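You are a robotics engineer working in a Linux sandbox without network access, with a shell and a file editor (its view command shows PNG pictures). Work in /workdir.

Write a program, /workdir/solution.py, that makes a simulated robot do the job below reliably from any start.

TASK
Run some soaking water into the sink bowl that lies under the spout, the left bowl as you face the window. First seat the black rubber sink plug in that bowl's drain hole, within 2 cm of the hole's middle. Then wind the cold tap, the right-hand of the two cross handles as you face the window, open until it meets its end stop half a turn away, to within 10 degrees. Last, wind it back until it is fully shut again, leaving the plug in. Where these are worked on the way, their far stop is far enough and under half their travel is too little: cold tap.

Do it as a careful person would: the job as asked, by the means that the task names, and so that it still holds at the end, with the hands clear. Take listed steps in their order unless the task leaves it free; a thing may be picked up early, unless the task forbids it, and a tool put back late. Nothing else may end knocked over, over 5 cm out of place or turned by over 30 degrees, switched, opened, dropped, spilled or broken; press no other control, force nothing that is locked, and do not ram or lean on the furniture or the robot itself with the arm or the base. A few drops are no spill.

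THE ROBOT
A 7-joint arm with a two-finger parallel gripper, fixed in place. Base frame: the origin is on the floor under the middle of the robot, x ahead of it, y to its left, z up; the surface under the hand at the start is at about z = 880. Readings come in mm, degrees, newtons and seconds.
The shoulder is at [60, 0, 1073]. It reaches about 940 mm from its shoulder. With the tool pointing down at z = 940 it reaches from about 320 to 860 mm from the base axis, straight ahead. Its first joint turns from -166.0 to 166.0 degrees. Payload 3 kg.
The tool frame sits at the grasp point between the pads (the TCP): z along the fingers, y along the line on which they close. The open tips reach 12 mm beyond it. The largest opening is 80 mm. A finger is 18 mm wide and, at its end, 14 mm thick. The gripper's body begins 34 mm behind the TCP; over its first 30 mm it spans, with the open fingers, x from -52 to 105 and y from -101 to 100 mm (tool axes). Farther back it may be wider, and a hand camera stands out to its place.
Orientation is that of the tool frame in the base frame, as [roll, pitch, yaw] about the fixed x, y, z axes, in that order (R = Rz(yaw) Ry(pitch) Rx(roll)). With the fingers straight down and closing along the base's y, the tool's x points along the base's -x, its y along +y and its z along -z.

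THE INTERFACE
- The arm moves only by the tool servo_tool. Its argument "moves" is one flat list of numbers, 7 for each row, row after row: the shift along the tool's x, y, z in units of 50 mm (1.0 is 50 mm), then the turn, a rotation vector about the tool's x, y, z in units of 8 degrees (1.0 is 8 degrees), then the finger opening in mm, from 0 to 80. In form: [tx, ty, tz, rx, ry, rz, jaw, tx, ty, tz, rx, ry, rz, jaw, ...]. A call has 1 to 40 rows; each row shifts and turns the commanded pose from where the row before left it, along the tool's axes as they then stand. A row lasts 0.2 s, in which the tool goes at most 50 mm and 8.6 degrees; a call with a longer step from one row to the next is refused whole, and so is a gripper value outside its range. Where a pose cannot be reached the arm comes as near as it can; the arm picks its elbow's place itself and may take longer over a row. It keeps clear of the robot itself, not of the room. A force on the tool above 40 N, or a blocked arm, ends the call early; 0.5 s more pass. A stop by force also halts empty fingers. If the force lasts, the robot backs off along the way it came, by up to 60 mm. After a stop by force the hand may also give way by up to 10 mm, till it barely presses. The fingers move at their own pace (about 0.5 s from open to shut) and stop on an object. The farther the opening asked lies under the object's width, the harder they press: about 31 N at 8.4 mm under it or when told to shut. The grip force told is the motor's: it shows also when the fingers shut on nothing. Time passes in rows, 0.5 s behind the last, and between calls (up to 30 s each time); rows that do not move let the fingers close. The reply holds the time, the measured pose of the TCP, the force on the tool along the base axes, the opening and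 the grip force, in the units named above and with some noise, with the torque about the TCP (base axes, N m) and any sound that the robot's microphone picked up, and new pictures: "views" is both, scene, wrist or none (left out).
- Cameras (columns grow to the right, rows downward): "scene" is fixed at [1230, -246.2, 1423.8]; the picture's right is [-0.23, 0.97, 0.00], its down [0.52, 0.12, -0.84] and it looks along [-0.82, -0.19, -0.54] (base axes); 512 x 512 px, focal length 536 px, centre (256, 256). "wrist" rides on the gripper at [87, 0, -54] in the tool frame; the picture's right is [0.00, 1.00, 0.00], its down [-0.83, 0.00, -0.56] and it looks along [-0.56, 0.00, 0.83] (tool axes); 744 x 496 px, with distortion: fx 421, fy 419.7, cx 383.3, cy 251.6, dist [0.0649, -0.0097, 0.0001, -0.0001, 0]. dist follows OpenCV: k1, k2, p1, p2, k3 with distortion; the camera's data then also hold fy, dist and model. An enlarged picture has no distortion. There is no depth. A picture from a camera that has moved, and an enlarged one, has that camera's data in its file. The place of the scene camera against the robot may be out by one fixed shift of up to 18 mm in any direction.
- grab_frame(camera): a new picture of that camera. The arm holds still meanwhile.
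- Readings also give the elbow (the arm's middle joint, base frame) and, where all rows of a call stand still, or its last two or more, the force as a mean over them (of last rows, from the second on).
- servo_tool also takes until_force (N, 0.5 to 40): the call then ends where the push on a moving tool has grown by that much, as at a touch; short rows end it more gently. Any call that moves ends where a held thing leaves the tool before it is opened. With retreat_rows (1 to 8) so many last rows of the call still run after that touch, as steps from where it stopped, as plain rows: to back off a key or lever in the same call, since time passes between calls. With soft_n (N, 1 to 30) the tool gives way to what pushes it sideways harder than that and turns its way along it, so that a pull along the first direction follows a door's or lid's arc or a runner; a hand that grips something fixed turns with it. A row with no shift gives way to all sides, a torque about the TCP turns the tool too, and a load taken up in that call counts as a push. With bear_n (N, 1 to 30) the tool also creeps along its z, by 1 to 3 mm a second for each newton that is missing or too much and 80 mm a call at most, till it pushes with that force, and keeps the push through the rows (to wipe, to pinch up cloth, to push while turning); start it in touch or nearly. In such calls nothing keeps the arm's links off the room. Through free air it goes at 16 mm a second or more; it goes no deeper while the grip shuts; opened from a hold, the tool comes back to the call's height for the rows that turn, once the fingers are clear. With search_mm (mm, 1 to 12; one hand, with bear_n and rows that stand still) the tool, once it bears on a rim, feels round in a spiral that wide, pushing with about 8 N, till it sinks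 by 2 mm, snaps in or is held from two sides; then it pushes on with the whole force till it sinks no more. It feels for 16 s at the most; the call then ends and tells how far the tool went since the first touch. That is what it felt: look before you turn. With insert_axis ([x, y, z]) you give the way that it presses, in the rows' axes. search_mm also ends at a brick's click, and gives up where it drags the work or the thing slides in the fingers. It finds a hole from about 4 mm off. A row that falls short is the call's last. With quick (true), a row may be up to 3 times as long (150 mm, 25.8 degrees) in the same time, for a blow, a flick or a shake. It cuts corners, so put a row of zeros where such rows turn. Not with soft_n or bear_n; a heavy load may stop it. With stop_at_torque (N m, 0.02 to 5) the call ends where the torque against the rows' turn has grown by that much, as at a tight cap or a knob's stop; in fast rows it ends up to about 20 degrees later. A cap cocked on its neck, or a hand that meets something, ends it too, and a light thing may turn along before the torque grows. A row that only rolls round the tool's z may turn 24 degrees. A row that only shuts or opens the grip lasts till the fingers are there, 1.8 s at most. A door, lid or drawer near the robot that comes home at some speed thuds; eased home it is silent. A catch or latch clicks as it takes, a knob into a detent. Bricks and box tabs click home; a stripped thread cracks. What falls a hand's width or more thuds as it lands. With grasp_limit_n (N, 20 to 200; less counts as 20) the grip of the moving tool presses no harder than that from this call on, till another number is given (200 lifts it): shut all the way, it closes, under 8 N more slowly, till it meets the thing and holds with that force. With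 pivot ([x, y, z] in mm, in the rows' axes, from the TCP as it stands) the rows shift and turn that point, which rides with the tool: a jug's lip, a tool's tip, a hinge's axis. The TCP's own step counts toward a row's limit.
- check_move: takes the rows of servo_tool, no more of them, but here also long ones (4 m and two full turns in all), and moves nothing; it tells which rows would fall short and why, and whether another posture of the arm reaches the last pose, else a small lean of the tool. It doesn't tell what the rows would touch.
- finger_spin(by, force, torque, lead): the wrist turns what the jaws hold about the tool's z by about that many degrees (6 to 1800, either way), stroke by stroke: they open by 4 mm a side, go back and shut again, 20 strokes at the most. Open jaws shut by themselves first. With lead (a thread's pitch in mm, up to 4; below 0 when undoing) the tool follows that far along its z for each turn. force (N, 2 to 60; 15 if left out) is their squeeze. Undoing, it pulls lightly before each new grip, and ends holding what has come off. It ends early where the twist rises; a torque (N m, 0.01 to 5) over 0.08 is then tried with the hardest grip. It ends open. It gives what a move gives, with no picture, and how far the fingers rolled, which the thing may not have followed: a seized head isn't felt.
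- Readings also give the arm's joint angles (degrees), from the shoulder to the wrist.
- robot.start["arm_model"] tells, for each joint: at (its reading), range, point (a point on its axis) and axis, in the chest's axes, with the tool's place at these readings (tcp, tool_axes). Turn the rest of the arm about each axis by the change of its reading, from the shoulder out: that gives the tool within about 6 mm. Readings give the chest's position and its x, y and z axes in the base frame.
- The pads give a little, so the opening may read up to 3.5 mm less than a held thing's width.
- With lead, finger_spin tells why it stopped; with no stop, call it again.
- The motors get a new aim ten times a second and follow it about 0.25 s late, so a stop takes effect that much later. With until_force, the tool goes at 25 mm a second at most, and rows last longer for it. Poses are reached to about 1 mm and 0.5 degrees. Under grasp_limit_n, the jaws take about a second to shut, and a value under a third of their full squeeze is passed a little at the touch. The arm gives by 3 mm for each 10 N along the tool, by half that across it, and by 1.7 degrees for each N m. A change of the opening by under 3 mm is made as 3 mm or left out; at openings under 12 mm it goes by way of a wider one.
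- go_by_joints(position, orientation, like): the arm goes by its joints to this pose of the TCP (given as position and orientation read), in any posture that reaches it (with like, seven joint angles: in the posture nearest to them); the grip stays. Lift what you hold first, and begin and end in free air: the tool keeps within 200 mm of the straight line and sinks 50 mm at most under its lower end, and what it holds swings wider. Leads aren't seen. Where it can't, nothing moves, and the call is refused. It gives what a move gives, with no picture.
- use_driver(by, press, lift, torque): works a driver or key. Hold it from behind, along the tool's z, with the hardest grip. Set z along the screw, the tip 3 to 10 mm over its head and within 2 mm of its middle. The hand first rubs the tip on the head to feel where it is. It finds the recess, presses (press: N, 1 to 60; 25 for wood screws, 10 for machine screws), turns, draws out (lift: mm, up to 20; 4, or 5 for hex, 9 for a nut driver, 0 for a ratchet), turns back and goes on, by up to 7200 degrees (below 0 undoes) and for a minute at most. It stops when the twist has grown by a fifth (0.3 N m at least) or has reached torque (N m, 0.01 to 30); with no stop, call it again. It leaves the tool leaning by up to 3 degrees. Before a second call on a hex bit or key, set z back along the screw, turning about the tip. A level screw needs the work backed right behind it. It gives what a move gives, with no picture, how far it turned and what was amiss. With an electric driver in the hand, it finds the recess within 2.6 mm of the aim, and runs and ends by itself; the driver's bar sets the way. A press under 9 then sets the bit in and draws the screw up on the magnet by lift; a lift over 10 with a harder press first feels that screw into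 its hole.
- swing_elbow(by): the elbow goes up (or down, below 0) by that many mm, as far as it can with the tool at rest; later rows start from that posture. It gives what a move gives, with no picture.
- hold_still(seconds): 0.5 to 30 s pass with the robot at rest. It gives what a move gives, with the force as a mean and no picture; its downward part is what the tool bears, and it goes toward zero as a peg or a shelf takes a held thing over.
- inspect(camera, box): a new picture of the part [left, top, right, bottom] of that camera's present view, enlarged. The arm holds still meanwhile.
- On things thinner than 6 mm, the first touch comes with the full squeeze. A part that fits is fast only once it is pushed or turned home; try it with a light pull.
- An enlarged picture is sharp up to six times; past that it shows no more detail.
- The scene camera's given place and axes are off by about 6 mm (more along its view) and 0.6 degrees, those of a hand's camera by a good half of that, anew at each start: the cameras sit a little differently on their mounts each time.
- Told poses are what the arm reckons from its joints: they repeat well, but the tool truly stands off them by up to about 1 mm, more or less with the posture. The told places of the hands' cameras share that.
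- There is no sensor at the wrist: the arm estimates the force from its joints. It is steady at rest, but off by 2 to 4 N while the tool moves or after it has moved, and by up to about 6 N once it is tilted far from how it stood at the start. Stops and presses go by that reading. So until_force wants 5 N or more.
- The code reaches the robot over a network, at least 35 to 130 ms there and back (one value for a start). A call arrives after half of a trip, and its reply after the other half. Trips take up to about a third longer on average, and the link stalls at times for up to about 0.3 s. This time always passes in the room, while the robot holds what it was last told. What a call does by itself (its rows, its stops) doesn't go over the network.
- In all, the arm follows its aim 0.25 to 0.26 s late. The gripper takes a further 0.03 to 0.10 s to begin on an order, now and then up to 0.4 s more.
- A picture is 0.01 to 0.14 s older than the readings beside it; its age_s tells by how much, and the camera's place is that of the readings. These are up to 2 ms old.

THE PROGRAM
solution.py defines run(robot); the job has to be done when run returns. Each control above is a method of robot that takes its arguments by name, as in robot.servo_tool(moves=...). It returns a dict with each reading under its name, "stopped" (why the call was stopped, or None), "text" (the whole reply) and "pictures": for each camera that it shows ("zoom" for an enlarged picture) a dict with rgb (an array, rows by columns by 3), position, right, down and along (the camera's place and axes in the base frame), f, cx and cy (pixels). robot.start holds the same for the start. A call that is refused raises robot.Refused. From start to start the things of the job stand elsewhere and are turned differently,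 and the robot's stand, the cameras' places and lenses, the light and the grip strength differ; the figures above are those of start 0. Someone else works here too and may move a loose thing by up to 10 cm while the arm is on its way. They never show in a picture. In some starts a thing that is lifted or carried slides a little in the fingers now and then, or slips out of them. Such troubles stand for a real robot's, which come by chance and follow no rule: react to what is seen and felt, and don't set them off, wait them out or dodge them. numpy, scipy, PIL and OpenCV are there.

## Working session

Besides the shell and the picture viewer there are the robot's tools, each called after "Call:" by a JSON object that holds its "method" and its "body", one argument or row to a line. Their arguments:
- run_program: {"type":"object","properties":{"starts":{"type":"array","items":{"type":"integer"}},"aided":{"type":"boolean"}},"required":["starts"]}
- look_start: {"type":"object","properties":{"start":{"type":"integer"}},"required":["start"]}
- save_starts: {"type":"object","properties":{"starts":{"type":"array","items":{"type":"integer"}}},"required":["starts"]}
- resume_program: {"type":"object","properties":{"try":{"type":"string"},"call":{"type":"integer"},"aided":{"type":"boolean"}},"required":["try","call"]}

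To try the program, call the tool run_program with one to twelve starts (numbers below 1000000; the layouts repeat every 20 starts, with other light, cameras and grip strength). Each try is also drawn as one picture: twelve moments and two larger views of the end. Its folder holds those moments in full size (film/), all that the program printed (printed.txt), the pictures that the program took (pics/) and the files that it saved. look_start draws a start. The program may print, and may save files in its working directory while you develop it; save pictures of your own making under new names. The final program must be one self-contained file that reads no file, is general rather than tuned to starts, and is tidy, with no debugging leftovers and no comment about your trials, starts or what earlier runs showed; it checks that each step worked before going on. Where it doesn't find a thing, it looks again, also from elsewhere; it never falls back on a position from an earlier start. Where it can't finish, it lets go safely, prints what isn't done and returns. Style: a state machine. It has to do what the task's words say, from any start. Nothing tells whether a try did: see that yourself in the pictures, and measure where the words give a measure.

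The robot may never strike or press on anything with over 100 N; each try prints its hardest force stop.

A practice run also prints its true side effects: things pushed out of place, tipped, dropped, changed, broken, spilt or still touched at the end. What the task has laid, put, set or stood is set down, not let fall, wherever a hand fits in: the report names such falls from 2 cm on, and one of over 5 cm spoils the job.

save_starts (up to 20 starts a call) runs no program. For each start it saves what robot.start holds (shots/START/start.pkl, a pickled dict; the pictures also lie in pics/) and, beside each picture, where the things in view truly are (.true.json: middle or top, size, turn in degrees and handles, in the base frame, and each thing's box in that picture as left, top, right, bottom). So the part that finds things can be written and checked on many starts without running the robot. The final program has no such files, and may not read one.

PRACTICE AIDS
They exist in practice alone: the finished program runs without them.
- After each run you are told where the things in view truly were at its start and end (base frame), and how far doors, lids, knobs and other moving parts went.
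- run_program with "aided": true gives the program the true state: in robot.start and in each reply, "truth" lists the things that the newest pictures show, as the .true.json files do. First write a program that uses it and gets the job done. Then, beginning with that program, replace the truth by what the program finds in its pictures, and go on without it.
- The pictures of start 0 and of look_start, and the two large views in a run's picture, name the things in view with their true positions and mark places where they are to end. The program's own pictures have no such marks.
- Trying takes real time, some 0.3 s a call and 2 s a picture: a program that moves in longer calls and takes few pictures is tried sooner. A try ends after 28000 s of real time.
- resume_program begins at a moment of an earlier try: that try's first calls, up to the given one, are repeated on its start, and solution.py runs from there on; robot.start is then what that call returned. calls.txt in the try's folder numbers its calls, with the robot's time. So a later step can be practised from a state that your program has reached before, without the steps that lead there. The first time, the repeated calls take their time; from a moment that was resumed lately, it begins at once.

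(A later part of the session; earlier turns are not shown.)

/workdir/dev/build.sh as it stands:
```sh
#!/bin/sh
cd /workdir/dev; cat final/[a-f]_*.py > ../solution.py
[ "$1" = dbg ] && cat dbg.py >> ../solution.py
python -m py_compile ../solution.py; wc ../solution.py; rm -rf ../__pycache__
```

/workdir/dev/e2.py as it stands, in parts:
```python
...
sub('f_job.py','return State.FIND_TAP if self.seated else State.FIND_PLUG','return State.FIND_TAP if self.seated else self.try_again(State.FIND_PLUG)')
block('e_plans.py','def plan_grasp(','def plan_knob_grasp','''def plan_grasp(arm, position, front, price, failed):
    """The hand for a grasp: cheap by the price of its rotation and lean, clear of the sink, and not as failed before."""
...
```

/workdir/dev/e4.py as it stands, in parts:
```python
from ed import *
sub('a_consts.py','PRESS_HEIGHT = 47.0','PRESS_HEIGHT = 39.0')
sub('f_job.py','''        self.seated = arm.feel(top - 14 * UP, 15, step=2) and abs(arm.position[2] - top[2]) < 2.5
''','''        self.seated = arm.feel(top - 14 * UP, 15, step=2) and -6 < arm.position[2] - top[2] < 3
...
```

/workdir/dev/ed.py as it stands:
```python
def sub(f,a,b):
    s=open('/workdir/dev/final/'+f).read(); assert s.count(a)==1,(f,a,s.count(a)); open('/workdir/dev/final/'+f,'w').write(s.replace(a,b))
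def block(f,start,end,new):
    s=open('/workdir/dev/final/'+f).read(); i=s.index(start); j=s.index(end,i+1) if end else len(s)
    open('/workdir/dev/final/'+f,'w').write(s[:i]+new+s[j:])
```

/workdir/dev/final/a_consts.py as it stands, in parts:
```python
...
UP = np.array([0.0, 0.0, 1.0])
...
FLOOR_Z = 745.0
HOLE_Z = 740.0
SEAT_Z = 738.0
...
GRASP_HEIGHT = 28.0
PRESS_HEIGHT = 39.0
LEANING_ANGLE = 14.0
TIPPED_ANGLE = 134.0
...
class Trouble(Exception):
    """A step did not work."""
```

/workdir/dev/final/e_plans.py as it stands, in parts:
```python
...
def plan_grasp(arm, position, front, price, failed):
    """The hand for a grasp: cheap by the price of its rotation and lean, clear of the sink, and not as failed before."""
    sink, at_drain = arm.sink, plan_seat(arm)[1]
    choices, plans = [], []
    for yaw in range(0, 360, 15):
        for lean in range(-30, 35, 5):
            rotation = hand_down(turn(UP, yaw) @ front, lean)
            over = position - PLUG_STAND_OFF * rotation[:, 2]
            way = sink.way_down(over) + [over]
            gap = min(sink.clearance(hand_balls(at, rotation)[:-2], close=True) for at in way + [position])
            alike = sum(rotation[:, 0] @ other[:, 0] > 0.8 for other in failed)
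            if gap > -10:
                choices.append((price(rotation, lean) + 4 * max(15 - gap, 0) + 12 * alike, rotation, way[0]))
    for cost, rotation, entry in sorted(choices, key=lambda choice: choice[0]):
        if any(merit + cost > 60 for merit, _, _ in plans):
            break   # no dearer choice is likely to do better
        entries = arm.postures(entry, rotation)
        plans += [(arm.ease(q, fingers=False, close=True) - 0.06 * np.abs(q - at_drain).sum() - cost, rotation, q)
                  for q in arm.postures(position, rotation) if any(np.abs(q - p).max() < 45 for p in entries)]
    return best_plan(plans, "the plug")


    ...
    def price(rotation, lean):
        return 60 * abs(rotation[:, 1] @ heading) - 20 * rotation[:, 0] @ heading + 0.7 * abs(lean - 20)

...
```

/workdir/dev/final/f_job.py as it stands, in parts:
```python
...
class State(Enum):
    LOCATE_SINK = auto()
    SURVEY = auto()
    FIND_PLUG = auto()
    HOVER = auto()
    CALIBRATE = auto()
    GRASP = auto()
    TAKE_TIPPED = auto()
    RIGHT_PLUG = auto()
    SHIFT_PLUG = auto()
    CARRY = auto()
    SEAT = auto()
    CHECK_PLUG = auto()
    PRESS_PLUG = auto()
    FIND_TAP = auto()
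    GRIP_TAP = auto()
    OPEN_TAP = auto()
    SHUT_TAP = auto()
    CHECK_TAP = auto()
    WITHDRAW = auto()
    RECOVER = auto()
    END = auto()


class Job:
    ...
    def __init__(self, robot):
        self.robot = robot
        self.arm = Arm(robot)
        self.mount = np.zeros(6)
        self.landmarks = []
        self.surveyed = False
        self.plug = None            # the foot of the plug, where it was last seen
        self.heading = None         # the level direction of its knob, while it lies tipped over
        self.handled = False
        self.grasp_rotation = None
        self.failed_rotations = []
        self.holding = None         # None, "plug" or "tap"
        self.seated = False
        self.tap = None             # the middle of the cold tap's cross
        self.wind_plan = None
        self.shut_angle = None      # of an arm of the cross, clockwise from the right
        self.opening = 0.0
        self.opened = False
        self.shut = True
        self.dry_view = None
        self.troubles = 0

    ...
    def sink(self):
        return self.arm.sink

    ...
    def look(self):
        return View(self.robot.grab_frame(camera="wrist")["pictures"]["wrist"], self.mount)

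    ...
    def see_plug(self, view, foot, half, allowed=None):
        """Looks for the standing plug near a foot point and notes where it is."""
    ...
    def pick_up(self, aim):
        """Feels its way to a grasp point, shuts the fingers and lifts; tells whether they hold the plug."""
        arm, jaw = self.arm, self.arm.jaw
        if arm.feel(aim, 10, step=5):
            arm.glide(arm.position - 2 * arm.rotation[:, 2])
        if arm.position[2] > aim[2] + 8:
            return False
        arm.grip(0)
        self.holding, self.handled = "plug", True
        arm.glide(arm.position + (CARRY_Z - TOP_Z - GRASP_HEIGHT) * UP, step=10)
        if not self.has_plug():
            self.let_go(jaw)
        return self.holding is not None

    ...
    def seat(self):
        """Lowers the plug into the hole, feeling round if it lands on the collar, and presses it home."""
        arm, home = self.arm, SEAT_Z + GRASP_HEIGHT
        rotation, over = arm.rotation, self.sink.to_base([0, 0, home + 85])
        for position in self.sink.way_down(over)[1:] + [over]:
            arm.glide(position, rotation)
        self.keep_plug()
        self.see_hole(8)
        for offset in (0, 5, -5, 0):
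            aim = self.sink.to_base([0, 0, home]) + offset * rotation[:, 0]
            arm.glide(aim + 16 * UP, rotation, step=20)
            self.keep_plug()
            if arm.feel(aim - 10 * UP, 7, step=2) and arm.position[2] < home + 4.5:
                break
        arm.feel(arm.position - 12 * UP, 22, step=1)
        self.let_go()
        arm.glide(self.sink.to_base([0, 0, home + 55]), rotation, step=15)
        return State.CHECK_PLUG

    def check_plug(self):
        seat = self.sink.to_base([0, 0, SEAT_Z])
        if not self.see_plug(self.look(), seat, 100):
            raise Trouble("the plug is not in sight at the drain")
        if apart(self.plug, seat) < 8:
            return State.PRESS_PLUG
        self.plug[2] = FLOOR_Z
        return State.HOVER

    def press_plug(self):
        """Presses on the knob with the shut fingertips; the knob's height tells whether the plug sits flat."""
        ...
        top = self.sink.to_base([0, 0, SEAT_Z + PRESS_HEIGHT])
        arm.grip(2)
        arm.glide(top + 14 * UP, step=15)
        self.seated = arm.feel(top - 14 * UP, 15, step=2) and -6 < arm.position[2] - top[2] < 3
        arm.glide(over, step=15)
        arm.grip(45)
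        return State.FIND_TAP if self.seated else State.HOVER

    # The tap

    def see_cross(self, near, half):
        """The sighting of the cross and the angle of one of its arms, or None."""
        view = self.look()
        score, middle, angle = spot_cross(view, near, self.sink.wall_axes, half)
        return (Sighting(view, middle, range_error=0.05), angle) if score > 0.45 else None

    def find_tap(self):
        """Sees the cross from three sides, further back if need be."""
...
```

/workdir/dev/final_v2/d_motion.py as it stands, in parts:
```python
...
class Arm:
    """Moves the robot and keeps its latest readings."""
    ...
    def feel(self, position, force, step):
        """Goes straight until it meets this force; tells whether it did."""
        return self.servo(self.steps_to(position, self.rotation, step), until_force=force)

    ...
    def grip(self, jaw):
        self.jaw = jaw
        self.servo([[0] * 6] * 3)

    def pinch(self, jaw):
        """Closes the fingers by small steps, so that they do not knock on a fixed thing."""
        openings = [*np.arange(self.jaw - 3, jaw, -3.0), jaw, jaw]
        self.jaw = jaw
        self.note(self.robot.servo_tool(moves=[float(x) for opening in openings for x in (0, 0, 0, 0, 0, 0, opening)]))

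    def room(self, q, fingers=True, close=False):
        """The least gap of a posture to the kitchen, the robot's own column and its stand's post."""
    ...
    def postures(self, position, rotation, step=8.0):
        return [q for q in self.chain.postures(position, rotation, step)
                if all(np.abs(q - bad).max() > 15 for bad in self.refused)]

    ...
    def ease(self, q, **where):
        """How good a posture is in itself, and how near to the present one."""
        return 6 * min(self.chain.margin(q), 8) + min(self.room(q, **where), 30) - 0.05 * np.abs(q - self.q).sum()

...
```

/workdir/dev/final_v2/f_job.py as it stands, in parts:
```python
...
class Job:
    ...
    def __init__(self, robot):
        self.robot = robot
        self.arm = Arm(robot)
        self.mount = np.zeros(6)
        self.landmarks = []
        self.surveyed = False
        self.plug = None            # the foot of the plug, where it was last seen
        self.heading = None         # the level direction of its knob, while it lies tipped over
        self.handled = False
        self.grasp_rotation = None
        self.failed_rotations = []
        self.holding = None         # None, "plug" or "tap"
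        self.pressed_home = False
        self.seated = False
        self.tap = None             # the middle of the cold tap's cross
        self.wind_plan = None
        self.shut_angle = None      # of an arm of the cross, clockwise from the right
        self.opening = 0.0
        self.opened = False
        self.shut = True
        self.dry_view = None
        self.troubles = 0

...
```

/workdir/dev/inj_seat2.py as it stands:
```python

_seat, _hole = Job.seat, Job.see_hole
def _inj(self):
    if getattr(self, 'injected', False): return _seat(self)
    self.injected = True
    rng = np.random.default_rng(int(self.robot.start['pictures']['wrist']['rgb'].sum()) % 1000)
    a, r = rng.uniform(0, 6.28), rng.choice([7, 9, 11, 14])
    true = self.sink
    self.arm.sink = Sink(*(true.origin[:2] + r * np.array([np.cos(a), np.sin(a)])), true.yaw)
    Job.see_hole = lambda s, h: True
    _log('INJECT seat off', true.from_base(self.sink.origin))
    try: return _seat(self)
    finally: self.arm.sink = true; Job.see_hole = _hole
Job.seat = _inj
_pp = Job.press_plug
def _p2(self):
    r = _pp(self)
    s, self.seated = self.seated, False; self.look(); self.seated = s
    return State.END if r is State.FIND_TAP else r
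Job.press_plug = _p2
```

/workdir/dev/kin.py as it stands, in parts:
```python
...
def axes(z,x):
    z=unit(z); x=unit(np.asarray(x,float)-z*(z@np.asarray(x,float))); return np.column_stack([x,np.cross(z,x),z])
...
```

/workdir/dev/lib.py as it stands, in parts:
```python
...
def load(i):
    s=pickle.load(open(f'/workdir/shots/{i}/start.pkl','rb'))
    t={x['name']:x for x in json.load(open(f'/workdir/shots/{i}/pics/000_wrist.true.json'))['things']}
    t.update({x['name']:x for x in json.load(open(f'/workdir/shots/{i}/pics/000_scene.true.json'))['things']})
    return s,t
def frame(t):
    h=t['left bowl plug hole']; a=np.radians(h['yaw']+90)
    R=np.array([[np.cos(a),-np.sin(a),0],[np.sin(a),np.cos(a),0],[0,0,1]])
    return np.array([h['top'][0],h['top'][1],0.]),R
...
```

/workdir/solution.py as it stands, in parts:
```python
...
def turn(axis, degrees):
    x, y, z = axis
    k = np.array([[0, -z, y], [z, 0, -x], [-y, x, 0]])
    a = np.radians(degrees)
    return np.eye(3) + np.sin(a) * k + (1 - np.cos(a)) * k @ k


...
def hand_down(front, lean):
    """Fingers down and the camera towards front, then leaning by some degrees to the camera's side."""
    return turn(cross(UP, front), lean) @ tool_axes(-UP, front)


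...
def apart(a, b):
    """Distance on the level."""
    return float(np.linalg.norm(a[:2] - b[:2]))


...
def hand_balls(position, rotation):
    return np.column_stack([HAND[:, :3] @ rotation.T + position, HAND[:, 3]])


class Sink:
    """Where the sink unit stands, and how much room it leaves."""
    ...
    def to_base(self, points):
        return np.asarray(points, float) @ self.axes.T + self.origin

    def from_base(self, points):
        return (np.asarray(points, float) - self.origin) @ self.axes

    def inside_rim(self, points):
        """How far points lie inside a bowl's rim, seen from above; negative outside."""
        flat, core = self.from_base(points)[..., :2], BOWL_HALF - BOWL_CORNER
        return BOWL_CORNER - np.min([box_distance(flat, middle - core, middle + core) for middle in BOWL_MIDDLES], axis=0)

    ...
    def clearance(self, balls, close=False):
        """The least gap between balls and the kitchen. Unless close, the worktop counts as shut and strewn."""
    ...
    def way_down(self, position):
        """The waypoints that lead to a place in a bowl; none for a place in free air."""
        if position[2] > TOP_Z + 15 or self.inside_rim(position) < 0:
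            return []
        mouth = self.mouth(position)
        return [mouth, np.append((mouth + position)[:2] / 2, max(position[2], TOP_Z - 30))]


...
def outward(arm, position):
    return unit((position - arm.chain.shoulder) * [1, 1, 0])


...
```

```bash
cd /workdir; for d in runs/023_*; do echo == $d; sed -n '/INJECT/,$p' $d/log.txt | grep -B1 -A0 --no-group-separator 'INJECT\|^PRESS_PLUG\|^CHECK_PLUG\|!!!\|^SHIFT\|^RECOVER' | grep -v 'grip 45' | sed 's/ q \[.*//' | cut -c1-110 | head -14; grep -B2 '^PRESS_PLUG ->' $d/log.txt | grep feel | cut -c1-70; grep -B2 '^CHECK_PLUG' $d/log.txt | grep TRUE; tail -1 $d/log.txt; done
```

```text
== runs/023_start64
INJECT seat off [10.5  9.3  0. ]
    spot_plug 0.66 [ 217.3 -728.4  747. ]
CHECK_PLUG -> PRESS_PLUG t 101.1 [ 10.2   9.3 820.7] w 44.8
PRESS_PLUG -> HOVER t 108.6 [  9.8   9.4 820.5] w 44.5
SHIFT_PLUG -> HOVER t 135.4 [-340.5   40.   955.7] w 44.8
    spot_plug 0.7 [ 212.9 -726.8  747. ]
CHECK_PLUG -> PRESS_PLUG t 162.4 [ -0.4  -0.2 820.1] w 45.4
PRESS_PLUG -> FIND_TAP t 171.2 [ -0.2  -0.2 821.5] w 45.4
    feel  True [  0.5  -0.5 782.3] F [0.4, -1.5, 1.2] T [-0.08, -0.07,
    feel  True [ -0.2  -0.2 778.3] F [1.1, -1.2, 3.3] T [-0.02, -0.02,
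    TRUE plug [ 219. -729.  757.] [  3.8   5.7 757. ] 14 [-2.  0. 10.]
    TRUE plug [ 212. -727.  753.] [  1.   -0.9 753. ] 0 [ 0.  0. 10.]
    TRUE plug [ 212. -727.  753.] [  1.   -0.9 753. ] 0 [ 0.  0. 10.]
== runs/023_start70
INJECT seat off [-9.3 10.4  0. ]
    spot_plug 0.64 [ 698.9 -395.2  747. ]
CHECK_PLUG -> PRESS_PLUG t 69.6 [ -9.7  10.7 821.2] w 45.3
PRESS_PLUG -> FIND_TAP t 78.9 [ -9.3  11.1 820.9] w 44.5
    feel  True [  1.6  -0.5 776.3] F [-1.9, 0.0, 5.2] T [0.21, -0.1, -
    TRUE plug [ 698. -397.  753.] [ -2.8   1.5 753. ] 0 [ 0.  0. 10.]
    TRUE plug [ 698. -397.  753.] [ -2.8   1.5 753. ] 0 [ 0.  0. 10.]
== runs/023_start71
INJECT seat off [-4.5 -5.4  0. ]
    spot_plug 0.5 [724.5 106.2 747. ]
CHECK_PLUG -> PRESS_PLUG t 78.7 [ -4.7  -5.2 820.9] w 44.7
PRESS_PLUG -> HOVER t 86.6 [ -5.1  -5.2 820.8] w 44.7
    feel  False [ -2.6  -4.  766.5] F [-0.5, 0.8, 3.9] T [-0.23, -0.12, 0.04] w 44.9 0.5
!!! STOP 98.3 [ -3.2  -3.7 766.7] 20.9 stopped in row 1: the force on the tool passed its limit at 76 N (the r
SHIFT_PLUG -> HOVER t 113.2 [-340.2   40.4  954.9] w 44.9
GRASP -> CARRY t 122.5 [-340.1   37.2  944.7] w 12.8
!!! STOP 124.1 [-330.1   47.8  952.6] 0.0 the held thing left the tool; the commanded pose is now the measured
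RECOVER -> FIND_PLUG t 125.5 [-329.7   47.6  952.6] w 45.2
    spot_plug 0.67 [727.1 110.7 747. ]
CHECK_PLUG -> PRESS_PLUG t 171.9 [ -0.3  -0.2 821.9] w 44.9
PRESS_PLUG -> FIND_TAP t 181.4 [  0.2  -0.3 822.6] w 44.7
    feel  True [  0.6  -0.1 780.3] F [-0.3, 1.6, 3.3] T [-0.29, -0.03,
    feel  True [  1.9   0.2 776.9] F [0.6, -1.2, 3.0] T [0.11, -0.07, 
    TRUE plug [724. 108. 756.] [ -2.9  -1.4 756. ] 12 [ 0.  2. 10.]
    TRUE plug [727. 113. 753.] [  0.7   2.3 753. ] 0 [ 0.  0. 10.]
    TRUE plug [728. 113. 753.] [  1.7   2.3 753. ] 0 [ 0.  0. 10.]
== runs/023_start81
RECOVER -> END t 367.5 [-75.  131.2 995.2] w 80.0 q [ -54.   25.  -12.  102.  -19.   36. -125.]
== runs/023_start82
INJECT seat off [-0.2 11.   0. ]
    spot_plug 0.66 [ 263.4 -724.8  747. ]
CHECK_PLUG -> PRESS_PLUG t 74.0 [ -0.3  10.8 821.2] w 45.3
PRESS_PLUG -> FIND_TAP t 82.9 [ -0.4  10.4 821.4] w 44.8
    feel  True [  1.7  -1.  779.3] F [-1.2, -0.7, 3.8] T [-0.01, 0.07,
    TRUE plug [ 272. -725.  757.] [ -2.2  11.  757. ] 15 [-3.  0. 10.]
    TRUE plug [ 271. -725.  757.] [ -2.2  10.  757. ] 14 [-3.  0. 10.]
== runs/023_start83
INJECT seat off [-1.  -6.9  0. ]
    spot_plug 0.64 [ 695.5 -329.5  747. ]
CHECK_PLUG -> PRESS_PLUG t 71.6 [ -1.8  -7.4 820.6] w 44.7
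PRESS_PLUG -> FIND_TAP t 80.4 [ -1.7  -6.7 821.6] w 44.9
    feel  True [  0.1   0.5 777.9] F [-0.1, -0.1, 6.0] T [0.03, 0.08, 
    TRUE plug [ 696. -328.  753.] [ -1.8  -0.9 753. ] 0 [ 0.  0. 10.]
    TRUE plug [ 696. -328.  753.] [ -1.8  -0.9 753. ] 0 [ 0.  0. 10.]
== runs/023_start85
INJECT seat off [-3.8 -5.9  0. ]
    spot_plug 0.69 [725.2 311.6 747. ]
CHECK_PLUG -> PRESS_PLUG t 92.6 [ -3.7  -5.8 821.2] w 45.5
PRESS_PLUG -> HOVER t 100.8 [ -4.6  -5.6 820.9] w 45.2
SHIFT_PLUG -> HOVER t 131.9 [-340.3   39.8  952.6] w 44.7
    spot_plug 0.64 [727.8 310.9 747. ]
CHECK_PLUG -> PRESS_PLUG t 161.6 [ -0.   -0.2 820.6] w 44.7
PRESS_PLUG -> FIND_TAP t 170.0 [ -0.2  -0.1 819.7] w 45.2
    feel  True [  1.1  -0.5 780.8] F [2.1, 0.0, 2.7] T [0.05, 0.11, -0
    feel  True [ -0.    0.3 778.9] F [-1.7, 0.2, 6.6] T [-0.25, 0.22, 
    TRUE plug [724. 312. 753.] [ -3.6  -1.3 753. ] 0 [ 0.  0. 10.]
    TRUE plug [727. 311. 753.] [ -0.   -1.5 753. ] 0 [ 0.  0. 10.]
    TRUE plug [727. 311. 753.] [ -0.   -1.5 753. ] 0 [ 0.  0. 10.]
== runs/023_start86
INJECT seat off [ 6.1 -3.4  0. ]
    spot_plug 0.66 [728.  113.6 747. ]
CHECK_PLUG -> PRESS_PLUG t 77.5 [  5.3  -3.3 820.8] w 45.1
PRESS_PLUG -> FIND_TAP t 86.0 [  5.8  -3.7 821.7] w 45.2
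    feel  True [  0.7   0.2 779.5] F [0.4, 0.0, 1.2] T [-0.04, 0.1, 0.
    TRUE plug [728. 114. 753.] [  2.4   2.8 753. ] 0 [ 0.  0. 10.]
    TRUE plug [728. 114. 753.] [  2.4   2.8 753. ] 0 [ 0.  0. 10.]
```

```bash
cd /workdir; for s in 81 64; do echo == $s; sed -n '/^HOVER -> GRASP/,$p' runs/023_start$s/log.txt | cut -c1-190 | head -24; done; grep -l 'held thing left' runs/*/printed.txt; grep -n 'go_by\|servo' runs/023_start81/calls.txt | sed -n 18,40p | cut -c1-200
```

```text
== 81
HOVER -> GRASP t 40.7 [-380.5    5.1  978.1] w 80.0 q [-58. -22.  -8. 156.  -4.  46. 108.]
    grip 45 None [-380.4    5.   978.1] F [-0.7, 1.3, -0.1] T [-0.34, 0.02, 0.08] w 45.0 0.1
    TRUE plug [ 218. -344.  895.] [-382.    5.  895.] 0 [ 0.  0. 10.]
    spot_plug 0.55 [ 216.  -346.2  889. ]
    feel  False [-380.6    5.7  907.2] F [0.4, -0.2, 1.3] T [0.1, 0.15, -0.05] w 45.0 0.1
    grip 0 None [-380.6    5.7  907.3] F [0.0, -0.3, 0.9] T [0.04, 0.07, 0.18] w 13.1 24.8
GRASP -> CARRY t 48.4 [-380.7    5.1  944.6] w 13.1 q [-58. -17.  -8. 158.  -4.  38. 107.]
!!! STOP 51.9 [-189.1   63.   945.4] 0.0 the held thing left the tool; the commanded pose is now the measured one
    grip 45 None [-189.2   63.   945.4] F [0.2, 0.7, 0.6] T [-0.25, 0.07, 0.2] w 45.0 0.1
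RECOVER -> FIND_PLUG t 53.3 [-189.2   63.   945.4] w 45.0 q [-68.  14.  -0. 120.   1.  46. 103.]
    grip 80 None [-189.2   63.   945.4] F [0.2, 0.8, 0.7] T [-0.25, 0.07, 0.2] w 80.0 0.0
    TRUE plug [ 522. -721.  761.] [ -5. 309. 761.] 134 [ 5.  6. -7.]
    spot_tipped 0.25 [  92.5 -630.5  900. ] 243.0
    spot_plug 0.22 [  90.5 -648.7  889. ]
    spot_plug 0.22 [  90.5 -648.7  889. ]
    TRUE plug [ 522. -721.  761.] [ -5. 309. 761.] 134 [ 5.  6. -7.]
    spot_tipped 0.21 [ 100.  -632.2  900. ] 222.0
    spot_plug 0.23 [ 684.9 -447.4  889. ]
    spot_plug 0.23 [ 684.9 -447.4  889. ]
    TRUE plug [ 522. -721.  761.] [ -5. 309. 761.] 134 [ 5.  6. -7.]
    spot_tipped 0.28 [  80.4 -632.   900. ] 327.0
    spot_plug 0.25 [-541.5 -633.2  889. ]
    spot_plug 0.25 [-541.5 -633.2  889. ]
    TRUE plug [ 522. -721.  761.] [ -5. 309. 761.] 134 [ 5.  6. -7.]
== 64
HOVER -> GRASP t 39.9 [-342.8  -98.9  978.2] w 80.1 q [-74. -21.  -8. 156.  -4.  45. 108.]
    grip 45 None [-342.9  -99.1  978.2] F [1.0, -4.1, 0.4] T [0.41, -0.06, -0.11] w 45.1 0.1
    TRUE plug [ 113. -380.  895.] [-343. -100.  895.] 0 [ 0.  0. 10.]
    spot_plug 0.53 [ 114.8 -380.1  889. ]
    feel  False [-342.9  -98.8  908.2] F [2.1, -1.7, 1.9] T [0.24, 0.22, 0.06] w 45.1 0.1
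    grip 0 None [-342.9  -98.7  908. ] F [2.0, -1.9, 2.2] T [0.18, 0.21, 0.13] w 12.3 33.6
GRASP -> CARRY t 47.0 [-342.4  -99.1  945.7] w 12.3 q [-73. -16.  -9. 157.  -4.  39. 108.]
!!! STOP 48.5 [-319.3   44.4  945.4] 0.0 the held thing left the tool; the commanded pose is now the measured one
    grip 45 None [-319.4   44.3  945.4] F [1.6, -1.3, -0.9] T [0.32, 0.3, 0.01] w 45.4 0.0
RECOVER -> FIND_PLUG t 49.9 [-319.4   44.3  945.4] w 45.4 q [-63.  -5.  -1. 145.  -2.  40. 110.]
    grip 80 None [-319.4   44.3  945.4] F [1.7, -1.3, -0.9] T [0.34, 0.31, -0.01] w 80.1 0.0
    TRUE plug [ 221. -368.  895.] [-355.    8.  895.] 0 [ 0.  0. 10.]
    spot_tipped 0.48 [ 216.6 -362.8  900. ] 288.0
    spot_plug 0.8 [ 220.3 -367.   889. ]
    spot_plug 0.8 [ 220.3 -367.   889. ]
FIND_PLUG -> HOVER t 55.1 [-419.5 -123.6 1340.1] w 80.1 q [-72. -35.  -8. 110.  -3. 111.  11.]
    plan_grasp [  0.    0.  -57.3] [-66.  -8.  -0. 156.  -0.  32.  75.]
    TRUE plug [ 221. -368.  895.] [-355.    8.  895.] 0 [ 0.  0. 10.]
    spot_plug 0.79 [ 221.9 -368.6  889. ]
HOVER -> GRASP t 67.6 [-356.1    7.2  977.5] w 80.1 q [-69. -18.   2. 153.   1.  45.  74.]
    grip 45 None [-356.1    7.1  977.6] F [-0.7, -1.8, 0.7] T [0.03, -0.26, 0.15] w 45.1 0.0
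    TRUE plug [ 221. -368.  895.] [-355.    8.  895.] 0 [ 0.  0. 10.]
    spot_plug 0.52 [ 220.3 -369.4  889. ]
    feel  False [-354.4    7.9  907.9] F [0.5, -1.2, 1.5] T [0.18, -0.28, 0.0] w 45.1 0.1
runs/022_start80/printed.txt
runs/023_start64/printed.txt
runs/023_start71/printed.txt
runs/023_start81/printed.txt
26:26 48.4 s servo_tool
27:27 49.7 s go_by_joints
28:28 51.3 s go_by_joints
29:29 51.9 s go_by_joints
30:30 53.3 s servo_tool
31:31 54.7 s servo_tool
32:32 56.6 s go_by_joints
33:33 58.5 s go_by_joints
35:35 69.4 s go_by_joints
37:37 80.8 s go_by_joints
39:39 92.6 s go_by_joints
40:40 94.6 s go_by_joints
42:42 98.2 s servo_tool
43:43 100.1 s go_by_joints
44:44 102.0 s go_by_joints
45:45 103.8 s go_by_joints
47:47 115.0 s go_by_joints
49:49 126.6 s go_by_joints
51:51 137.7 s go_by_joints
52:52 140.5 s go_by_joints
54:54 144.1 s servo_tool
55:55 146.8 s go_by_joints
56:56 148.6 s go_by_joints
```

View /workdir/runs/023_start81/film.png

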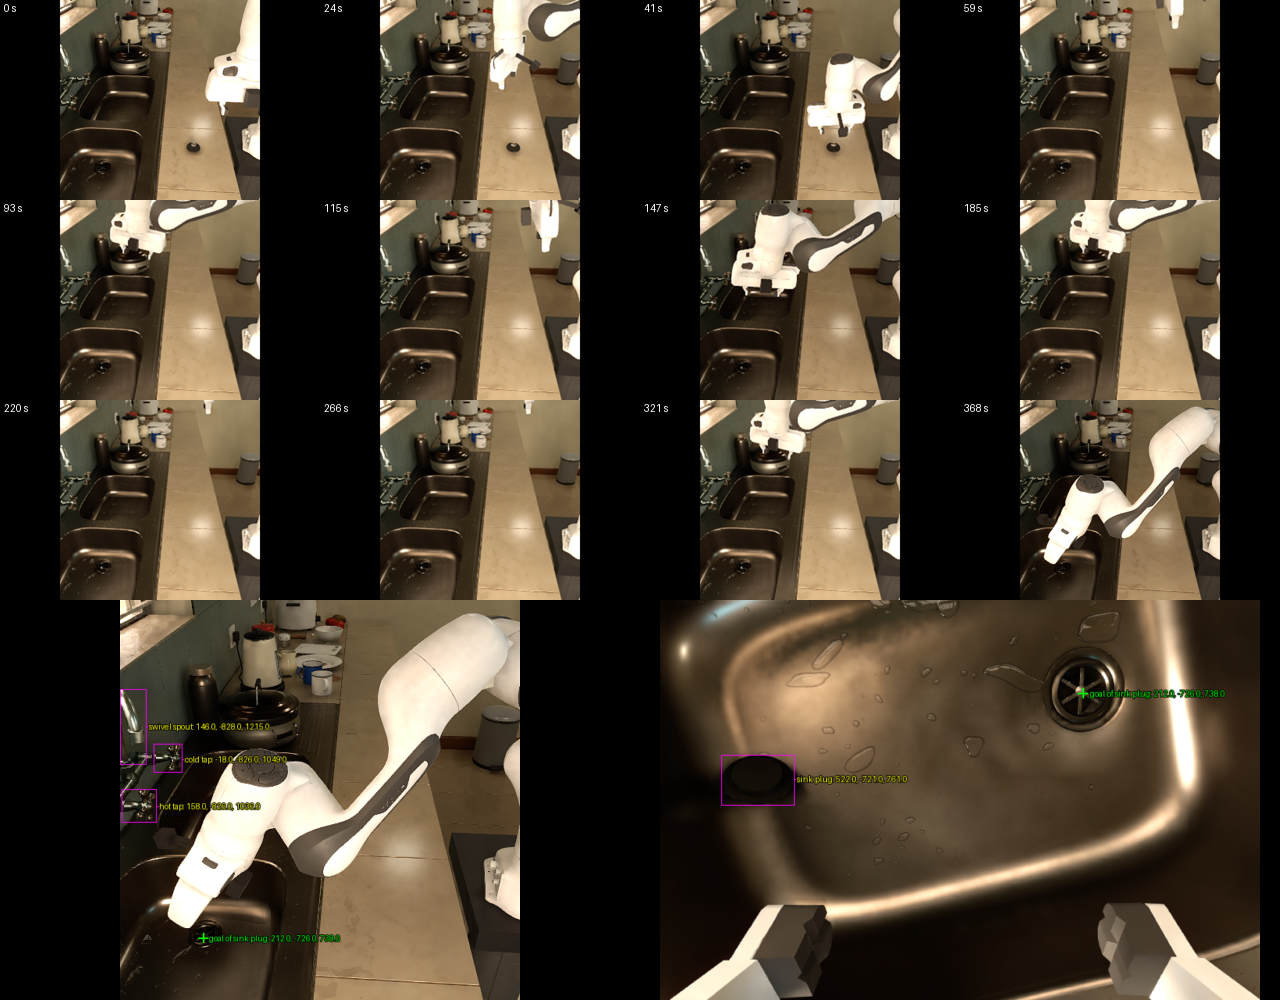

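```bash
cd /workdir/dev; cat > e5.py <<'EOF'
from ed import *
sub('a_consts.py','PRESS_HEIGHT = 39.0\n','')
sub('f_job.py','    PRESS_PLUG = auto()\n','')
sub('f_job.py','        self.seated = False\n        self.tap','        self.pressed_home = False\n        self.seated = False\n        self.tap')
sub('f_job.py','''        arm.feel(arm.position - 12 * UP, 22, step=1)
''','''        arm.feel(arm.position - 12 * UP, 22, step=1)
        self.pressed_home = -5 < arm.position[2] - home < 3
''')
block('f_job.py','    def check_plug(self):','    # The tap\n','''    def check_plug(self):
        """A plug that did not go down to its seat, or is not seen there, is taken out again."""
        seat = self.sink.to_base([0, 0, SEAT_Z])
        if not self.see_plug(self.look(), seat, 100):
            raise Trouble("the plug is not in sight at the drain")
        self.seated = self.pressed_home and apart(self.plug, seat) < 8
        self.plug[2] = HOLE_Z if apart(self.plug, seat) < 8 else FLOOR_Z
        return State.FIND_TAP if self.seated else State.HOVER

''')
sub('f_job.py','''        arm.grip(0)
        self.holding''','''        arm.pinch(12)
        arm.grip(0)
        self.holding''')
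sub('d_motion.py','so that they do not knock on a fixed thing','so that they do not knock on a thing that cannot give way')
EOF
python e5.py; ./build.sh; cat > p35.py <<'EOF'
import sys,time; sys.path.insert(0,'/workdir')
from lib import *
import solution as S
np.set_printoptions(precision=0,suppress=True,linewidth=200)
class R: pass
s,t=load(1); r=R(); r.start=s; arm=S.Arm(r); o,Rm=frame(t); sk=arm.sink=S.Sink(o[0],o[1],np.degrees(np.arctan2(Rm[1,0],Rm[0,0])))
pos=sk.to_base([-5,309,765]); out=S.outward(arm,pos); print(np.linalg.norm(pos-arm.chain.shoulder), sk.axes.T@out*100)
for yaw in range(0,360,30):
    row=[]
    for lean in range(-50,55,10):
        rot=S.hand_down(S.turn(S.UP,yaw)@out,lean); over=pos-70*rot[:,2]; way=sk.way_down(over)+[over]
        gap=min(sk.clearance(S.hand_balls(at,rot)[:-2],close=True) for at in way+[pos])
        Q=arm.postures(pos,rot); E=arm.postures(way[0],rot)
        ok=[q for q in Q if any(np.abs(q-p).max()<45 for p in E)]
        rm=max([arm.room(q,False,True) for q in Q],default=0)
        row.append('%4d/%2d/%2d/%3d'%(gap,len(Q),len(ok),rm))
    print(yaw,*row)
EOF
python p35.py; grep -h 'spot_tipped 0.[4-9]' /workdir/runs/023_start81/log.txt | head -3
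```

```text
 1227  7128 57139 ../solution.py
909.416083306206 [84. 54.  0.]
0  -32/13/ 8/-71  -36/ 9/ 6/-62  -41/11/ 1/-41  -47/ 5/ 0/-47  -53/ 0/ 0/  0  -59/ 0/ 0/  0  -65/ 0/ 0/  0  -71/ 0/ 0/  0  -77/ 0/ 0/  0  -88/ 0/ 0/  0  -93/ 0/ 0/  0
30   -2/10/ 7/-32  -18/ 6/ 3/-20  -34/ 2/ 0/-34  -48/ 0/ 0/  0  -61/ 0/ 0/  0  -72/ 0/ 0/  0  -80/ 0/ 0/  0  -86/ 0/ 0/  0  -89/ 0/ 0/  0 -100/ 0/ 0/  0 -127/ 0/ 0/  0
60   -3/ 0/ 0/  0  -21/ 0/ 0/  0  -39/ 0/ 0/  0  -55/ 0/ 0/  0  -68/ 0/ 0/  0  -81/ 0/ 0/  0  -91/ 0/ 0/  0  -97/ 0/ 0/  0 -101/ 0/ 0/  0 -101/ 0/ 0/  0 -127/ 0/ 0/  0
90   -1/ 0/ 0/  0  -17/ 0/ 0/  0  -32/ 0/ 0/  0  -45/ 0/ 0/  0  -57/ 0/ 0/  0  -68/ 0/ 0/  0  -76/ 0/ 0/  0  -81/ 0/ 0/  0  -84/ 0/ 0/  0 -100/ 0/ 0/  0 -126/ 0/ 0/  0
120  -39/ 0/ 0/  0  -43/ 0/ 0/  0  -47/ 0/ 0/  0  -52/ 0/ 0/  0  -57/ 0/ 0/  0  -62/ 0/ 0/  0  -68/ 0/ 0/  0  -73/ 0/ 0/  0  -78/ 0/ 0/  0  -82/ 0/ 0/  0  -86/ 0/ 0/  0
150  -73/ 0/ 0/  0  -72/ 0/ 0/  0  -72/ 0/ 0/  0  -71/ 0/ 0/  0  -71/ 0/ 0/  0  -70/ 0/ 0/  0  -70/ 0/ 0/  0  -69/ 0/ 0/  0  -69/ 9/ 0/-69  -69/14/ 1/-70  -68/20/ 4/-87
180  -86/ 0/ 0/  0  -82/ 0/ 0/  0  -77/ 0/ 0/  0  -71/ 0/ 0/  0  -65/ 0/ 0/  0  -59/ 0/ 0/  0  -53/ 0/ 0/  0  -47/ 6/ 0/-47  -41/12/ 4/-41  -36/15/11/-56  -37/22/14/-71
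210  -92/ 0/ 0/  0  -77/ 0/ 0/  0  -64/ 0/ 0/  0  -55/ 0/ 0/  0  -42/ 0/ 0/  0  -32/ 0/ 0/  0  -21/ 0/ 0/  0  -12/ 0/ 0/  0   -2/12/ 0/ -2  -19/15/ 9/-19  -37/19/15/-37
240 -114/ 0/ 0/  0  -77/ 0/ 0/  0  -64/ 0/ 0/  0  -55/ 0/ 0/  0  -41/ 0/ 0/  0  -20/ 0/ 0/  0   -7/ 0/ 0/  0    5/ 0/ 0/  0    0/ 0/ 0/  0  -19/ 0/ 0/  0  -37/ 0/ 0/  0
270  -92/ 0/ 0/  0  -77/ 0/ 0/  0  -65/ 0/ 0/  0  -56/ 0/ 0/  0  -47/ 0/ 0/  0  -37/ 0/ 0/  0  -28/ 0/ 0/  0  -18/ 0/ 0/  0  -10/ 0/ 0/  0  -19/ 0/ 0/  0  -37/ 0/ 0/  0
300  -86/ 0/ 0/  0  -82/ 0/ 0/  0  -78/ 0/ 0/  0  -73/ 0/ 0/  0  -68/ 0/ 0/  0  -62/ 0/ 0/  0  -57/ 0/ 0/  0  -52/ 0/ 0/  0  -47/ 0/ 0/  0  -43/ 0/ 0/  0  -39/ 0/ 0/  0
330  -68/21/ 6/-83  -69/12/ 1/-73  -69/ 8/ 0/-69  -69/ 0/ 0/  0  -70/ 0/ 0/  0  -70/ 0/ 0/  0  -71/ 0/ 0/  0  -71/ 0/ 0/  0  -72/ 0/ 0/  0  -72/ 0/ 0/  0  -73/ 0/ 0/  0
    spot_tipped 0.54 [ 520.6 -725.9  765. ] 42.0
    spot_tipped 0.59 [ 521.5 -725.   765. ] 48.0
    spot_tipped 0.55 [ 521.5 -725.   765. ] 51.0
```

```bash
cd /workdir/dev; cat > p36.py <<'EOF'
import sys,time; sys.path.insert(0,'/workdir')
from lib import *
import solution as S
np.set_printoptions(precision=0,suppress=True,linewidth=200)
class R: pass
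def feas(arm,sk,pos):
    out=S.outward(arm,pos); res=set()
    C=[]
    for yaw in range(0,360,15):
        for lean in range(-45,50,5):
            rot=S.hand_down(S.turn(S.UP,yaw)@out,lean); over=pos-70*rot[:,2]; way=sk.way_down(over)+[over]
            gap=min(sk.clearance(S.hand_balls(at,rot)[:-2],close=True) for at in way+[pos])
            if gap>-10: C.append((abs(lean),rot,way[0]))
    C.sort(key=lambda c:c[0])
    for lean,rot,e in C:
        Q=[q for q in arm.postures(pos,rot) if arm.room(q,False,True)>-12]
        if not Q: continue
        E=arm.postures(e,rot)
        if not E: continue
        d=min(np.abs(q-p).max() for q in Q for p in E)
        if d<45 and lean<=30: return 'A'
        if d<70 and lean<=30: res.add('b')
        elif d<70: res.add('c')
    return min(res) if res else '.'
for i in map(int,sys.argv[1:]):
    s,t=load(i); r=R(); r.start=s; arm=S.Arm(r); o,Rm=frame(t); sk=arm.sink=S.Sink(o[0],o[1],np.degrees(np.arctan2(Rm[1,0],Rm[0,0])))
    print(i,sk.from_base(np.zeros(3)))
    for u in (110,50,-10,-70,-130):
        print('  ',''.join(feas(arm,sk,sk.to_base([u,v,765])) if sk.inside_rim(sk.to_base([u,v,765]))>40 else ' ' for v in (305,260,200,130,60,0,-45)),flush=True)
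EOF
timeout 560 python p36.py 1 12 6 > a.txt & timeout 560 python p36.py 0 5 9 > b.txt; wait; paste a.txt b.txt
```

```text
1 [-726. -212.    0.]	0 [-776. -262.    0.]
    ..cbb 	    ..... 
   .cAAAAA	   ...bAAA
   AAAAAAA	   .bAAAAA
   AAAAAAA	   cAAAAAA
    AAAAA 	    .AAAA 
12 [-826.  -13.    0.]	5 [-726. -312.    0.]
    ..... 	    ...bb 
   ..bbAAb	   ..cAAAA
   bAAAAAA	   .cAAAAA
   AAAAAAA	   cAAAAAA
    AAAAA 	    .AAAA 
6 [-726. -112.    0.]	9 [-726. -162.    0.]
    bbbbb 	    .bbbc 
   bAAAAAA	   bAAAAAA
   AAAAAAA	   AAAAAAA
   AAAAAAA	   AAAAAAA
    AAAAA 	    AAAAA 
```

```bash
cd /workdir/dev; cat > e6.py <<'EOF'
from ed import *
sub('e_plans.py','for lean in range(-30, 35, 5):','for lean in range(-40, 45, 5):')
sub('e_plans.py','''        entries = arm.postures(entry, rotation)
        plans += [(arm.ease(q, fingers=False, close=True) - 0.06 * np.abs(q - at_drain).sum() - cost, rotation, q)
                  for q in arm.postures(position, rotation) if any(np.abs(q - p).max() < 45 for p in entries)]
''','''        entries, swing = arm.postures(entry, rotation), 30 + 0.2 * np.linalg.norm(position - entry)
        plans += [(arm.ease(q, fingers=False, close=True) - 0.06 * np.abs(q - at_drain).sum() - cost, rotation, q)
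                  for q in arm.postures(position, rotation)
                  if any(np.abs(q - p).max() < swing for p in entries) and arm.room(q, fingers=False, close=True) > -12]
''')
EOF
python e6.py; ./build.sh; cat inj_drop.py; (python p33.py 5 > o5.txt & python p33.py 14 > o6.txt; wait); grep -c FAIL o5.txt o6.txt; awk '{print $1,$2,$4,$6,$NF}' o5.txt | tr '\n' ';'; grep -o 'jump [0-9]*' o5.txt o6.txt | sort | uniq -c
```

```text
 1228  7142 57261 ../solution.py

_carry = Job.carry
def _inj(self):
    self.drops = getattr(self, 'drops', 0)
    if self.drops >= 3: return _carry(self)
    self.drops += 1
    arm, sink = self.arm, self.sink
    rng = np.random.default_rng(int(abs(sum(self.robot.start['position'])) * 10) + int(self.robot.start['pictures']['wrist']['rgb'].sum()) % 1000 + self.drops)
    rotation, posture = plan_seat(arm)
    arm.convey(arm.posture_like(posture, sink.to_base([-320, 50, CARRY_Z]), rotation))
    where = sink.to_base([rng.uniform(-400, -300), rng.uniform(-100, 150), 965]) if rng.random() < WHERE else sink.to_base([rng.uniform(-110, -50), rng.uniform(30, 150), 965])
    rots = [hand_down(turn(UP, y) @ sink.u, -50) for y in rng.uniform(0, 360, 3)]
    try: q = plan_pose(arm, where, rots, 'x')[1]
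    except Trouble: q = plan_pose(arm, where, [hand_down(turn(UP, y) @ sink.u, -50) for y in range(0, 360, 30)], 'x')[1]
    arm.travel(q)
    arm.grip(60); arm.grip(0); self.robot.hold_still(seconds=1.5)
    r = self.robot.grab_frame(camera='scene')
    T = [t for t in r.get('truth', []) if t['name'] == 'sink plug']
    _log('INJECT drop', _pos(arm), [(sink.from_base(t['centre']), t['tilt']) for t in T])
    if not T or T[0]['tilt'] > 20: self.drops = 9
    self.keep_plug()
Job.carry = _inj
Job.find_tap = lambda self: State.END
_pd = Job.put_down
def _p(self):
    if self.heading is not None: self.look(); self.robot.grab_frame(camera='scene')
    _pd(self)
    if self.heading is not None: self.look()
Job.put_down = _p
o5.txt:0
o6.txt:0
-510 -220 308 10 8.5s;-510 -150 262 25 10.8s;-510 -90 234 35 12.0s;-510 -40 219 40 10.3s;-510 0 216 40 11.9s;-510 40 219 40 12.0s;-510 90 234 40 12.2s;-510 150 262 30 11.2s;-510 220 308 20 10.3s;-480 -220 330 0 5.2s;-480 -150 288 15 10.7s;-480 -90 261 25 11.2s;-480 -40 249 30 11.8s;-480 0 246 40 12.8s;-480 40 249 40 12.8s;-480 90 261 35 10.9s;-480 150 288 25 10.7s;-480 220 330 0 7.0s;-450 -220 352 0 1.3s;-450 -150 314 10 8.7s;-450 -90 290 20 11.2s;-450 -40 278 20 11.2s;-450 0 276 25 10.9s;-450 40 278 30 11.4s;-450 90 290 30 10.7s;-450 150 314 20 8.4s;-450 220 352 0 3.5s;-420 -220 376 0 1.3s;-420 -150 340 0 5.3s;-420 -90 318 10 10.6s;-420 -40 308 15 10.2s;-420 0 306 25 10.1s;-420 40 308 25 10.3s;-420 90 318 20 10.7s;-420 150 340 0 7.0s;-420 220 376 0 1.3s;      3 o5.txt:jump 1
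     29 o5.txt:jump 2
      3 o5.txt:jump 3
      1 o5.txt:jump 4
     33 o6.txt:jump 2
      3 o6.txt:jump 3
```

```bash
cd /workdir/dev; cat > e7.py <<'EOF'
from ed import *
sub('e_plans.py','''                choices.append((price(rotation, lean) + 4 * max(15 - gap, 0) + 12 * alike, rotation, way[0]))
''','''                cost = price(rotation, lean) + 4 * max(abs(lean) - 30, 0) + 4 * max(15 - gap, 0) + 12 * alike
                choices.append((cost, rotation, way[0]))
''')
EOF
python e7.py; python - <<'EOF'
s=open('/workdir/dev/inj_seat2.py').read(); s=s[:s.index('_pp = Job')]+'Job.find_tap = lambda self: State.END\n'; open('/workdir/dev/inj_seat2.py','w').write(s)
EOF
./build.sh dbg; cat inj_seat2.py >> ../solution.py; python -m py_compile ../solution.py; rm -rf ../__pycache__
```

```text
 1273  7525 60212 ../solution.py
```

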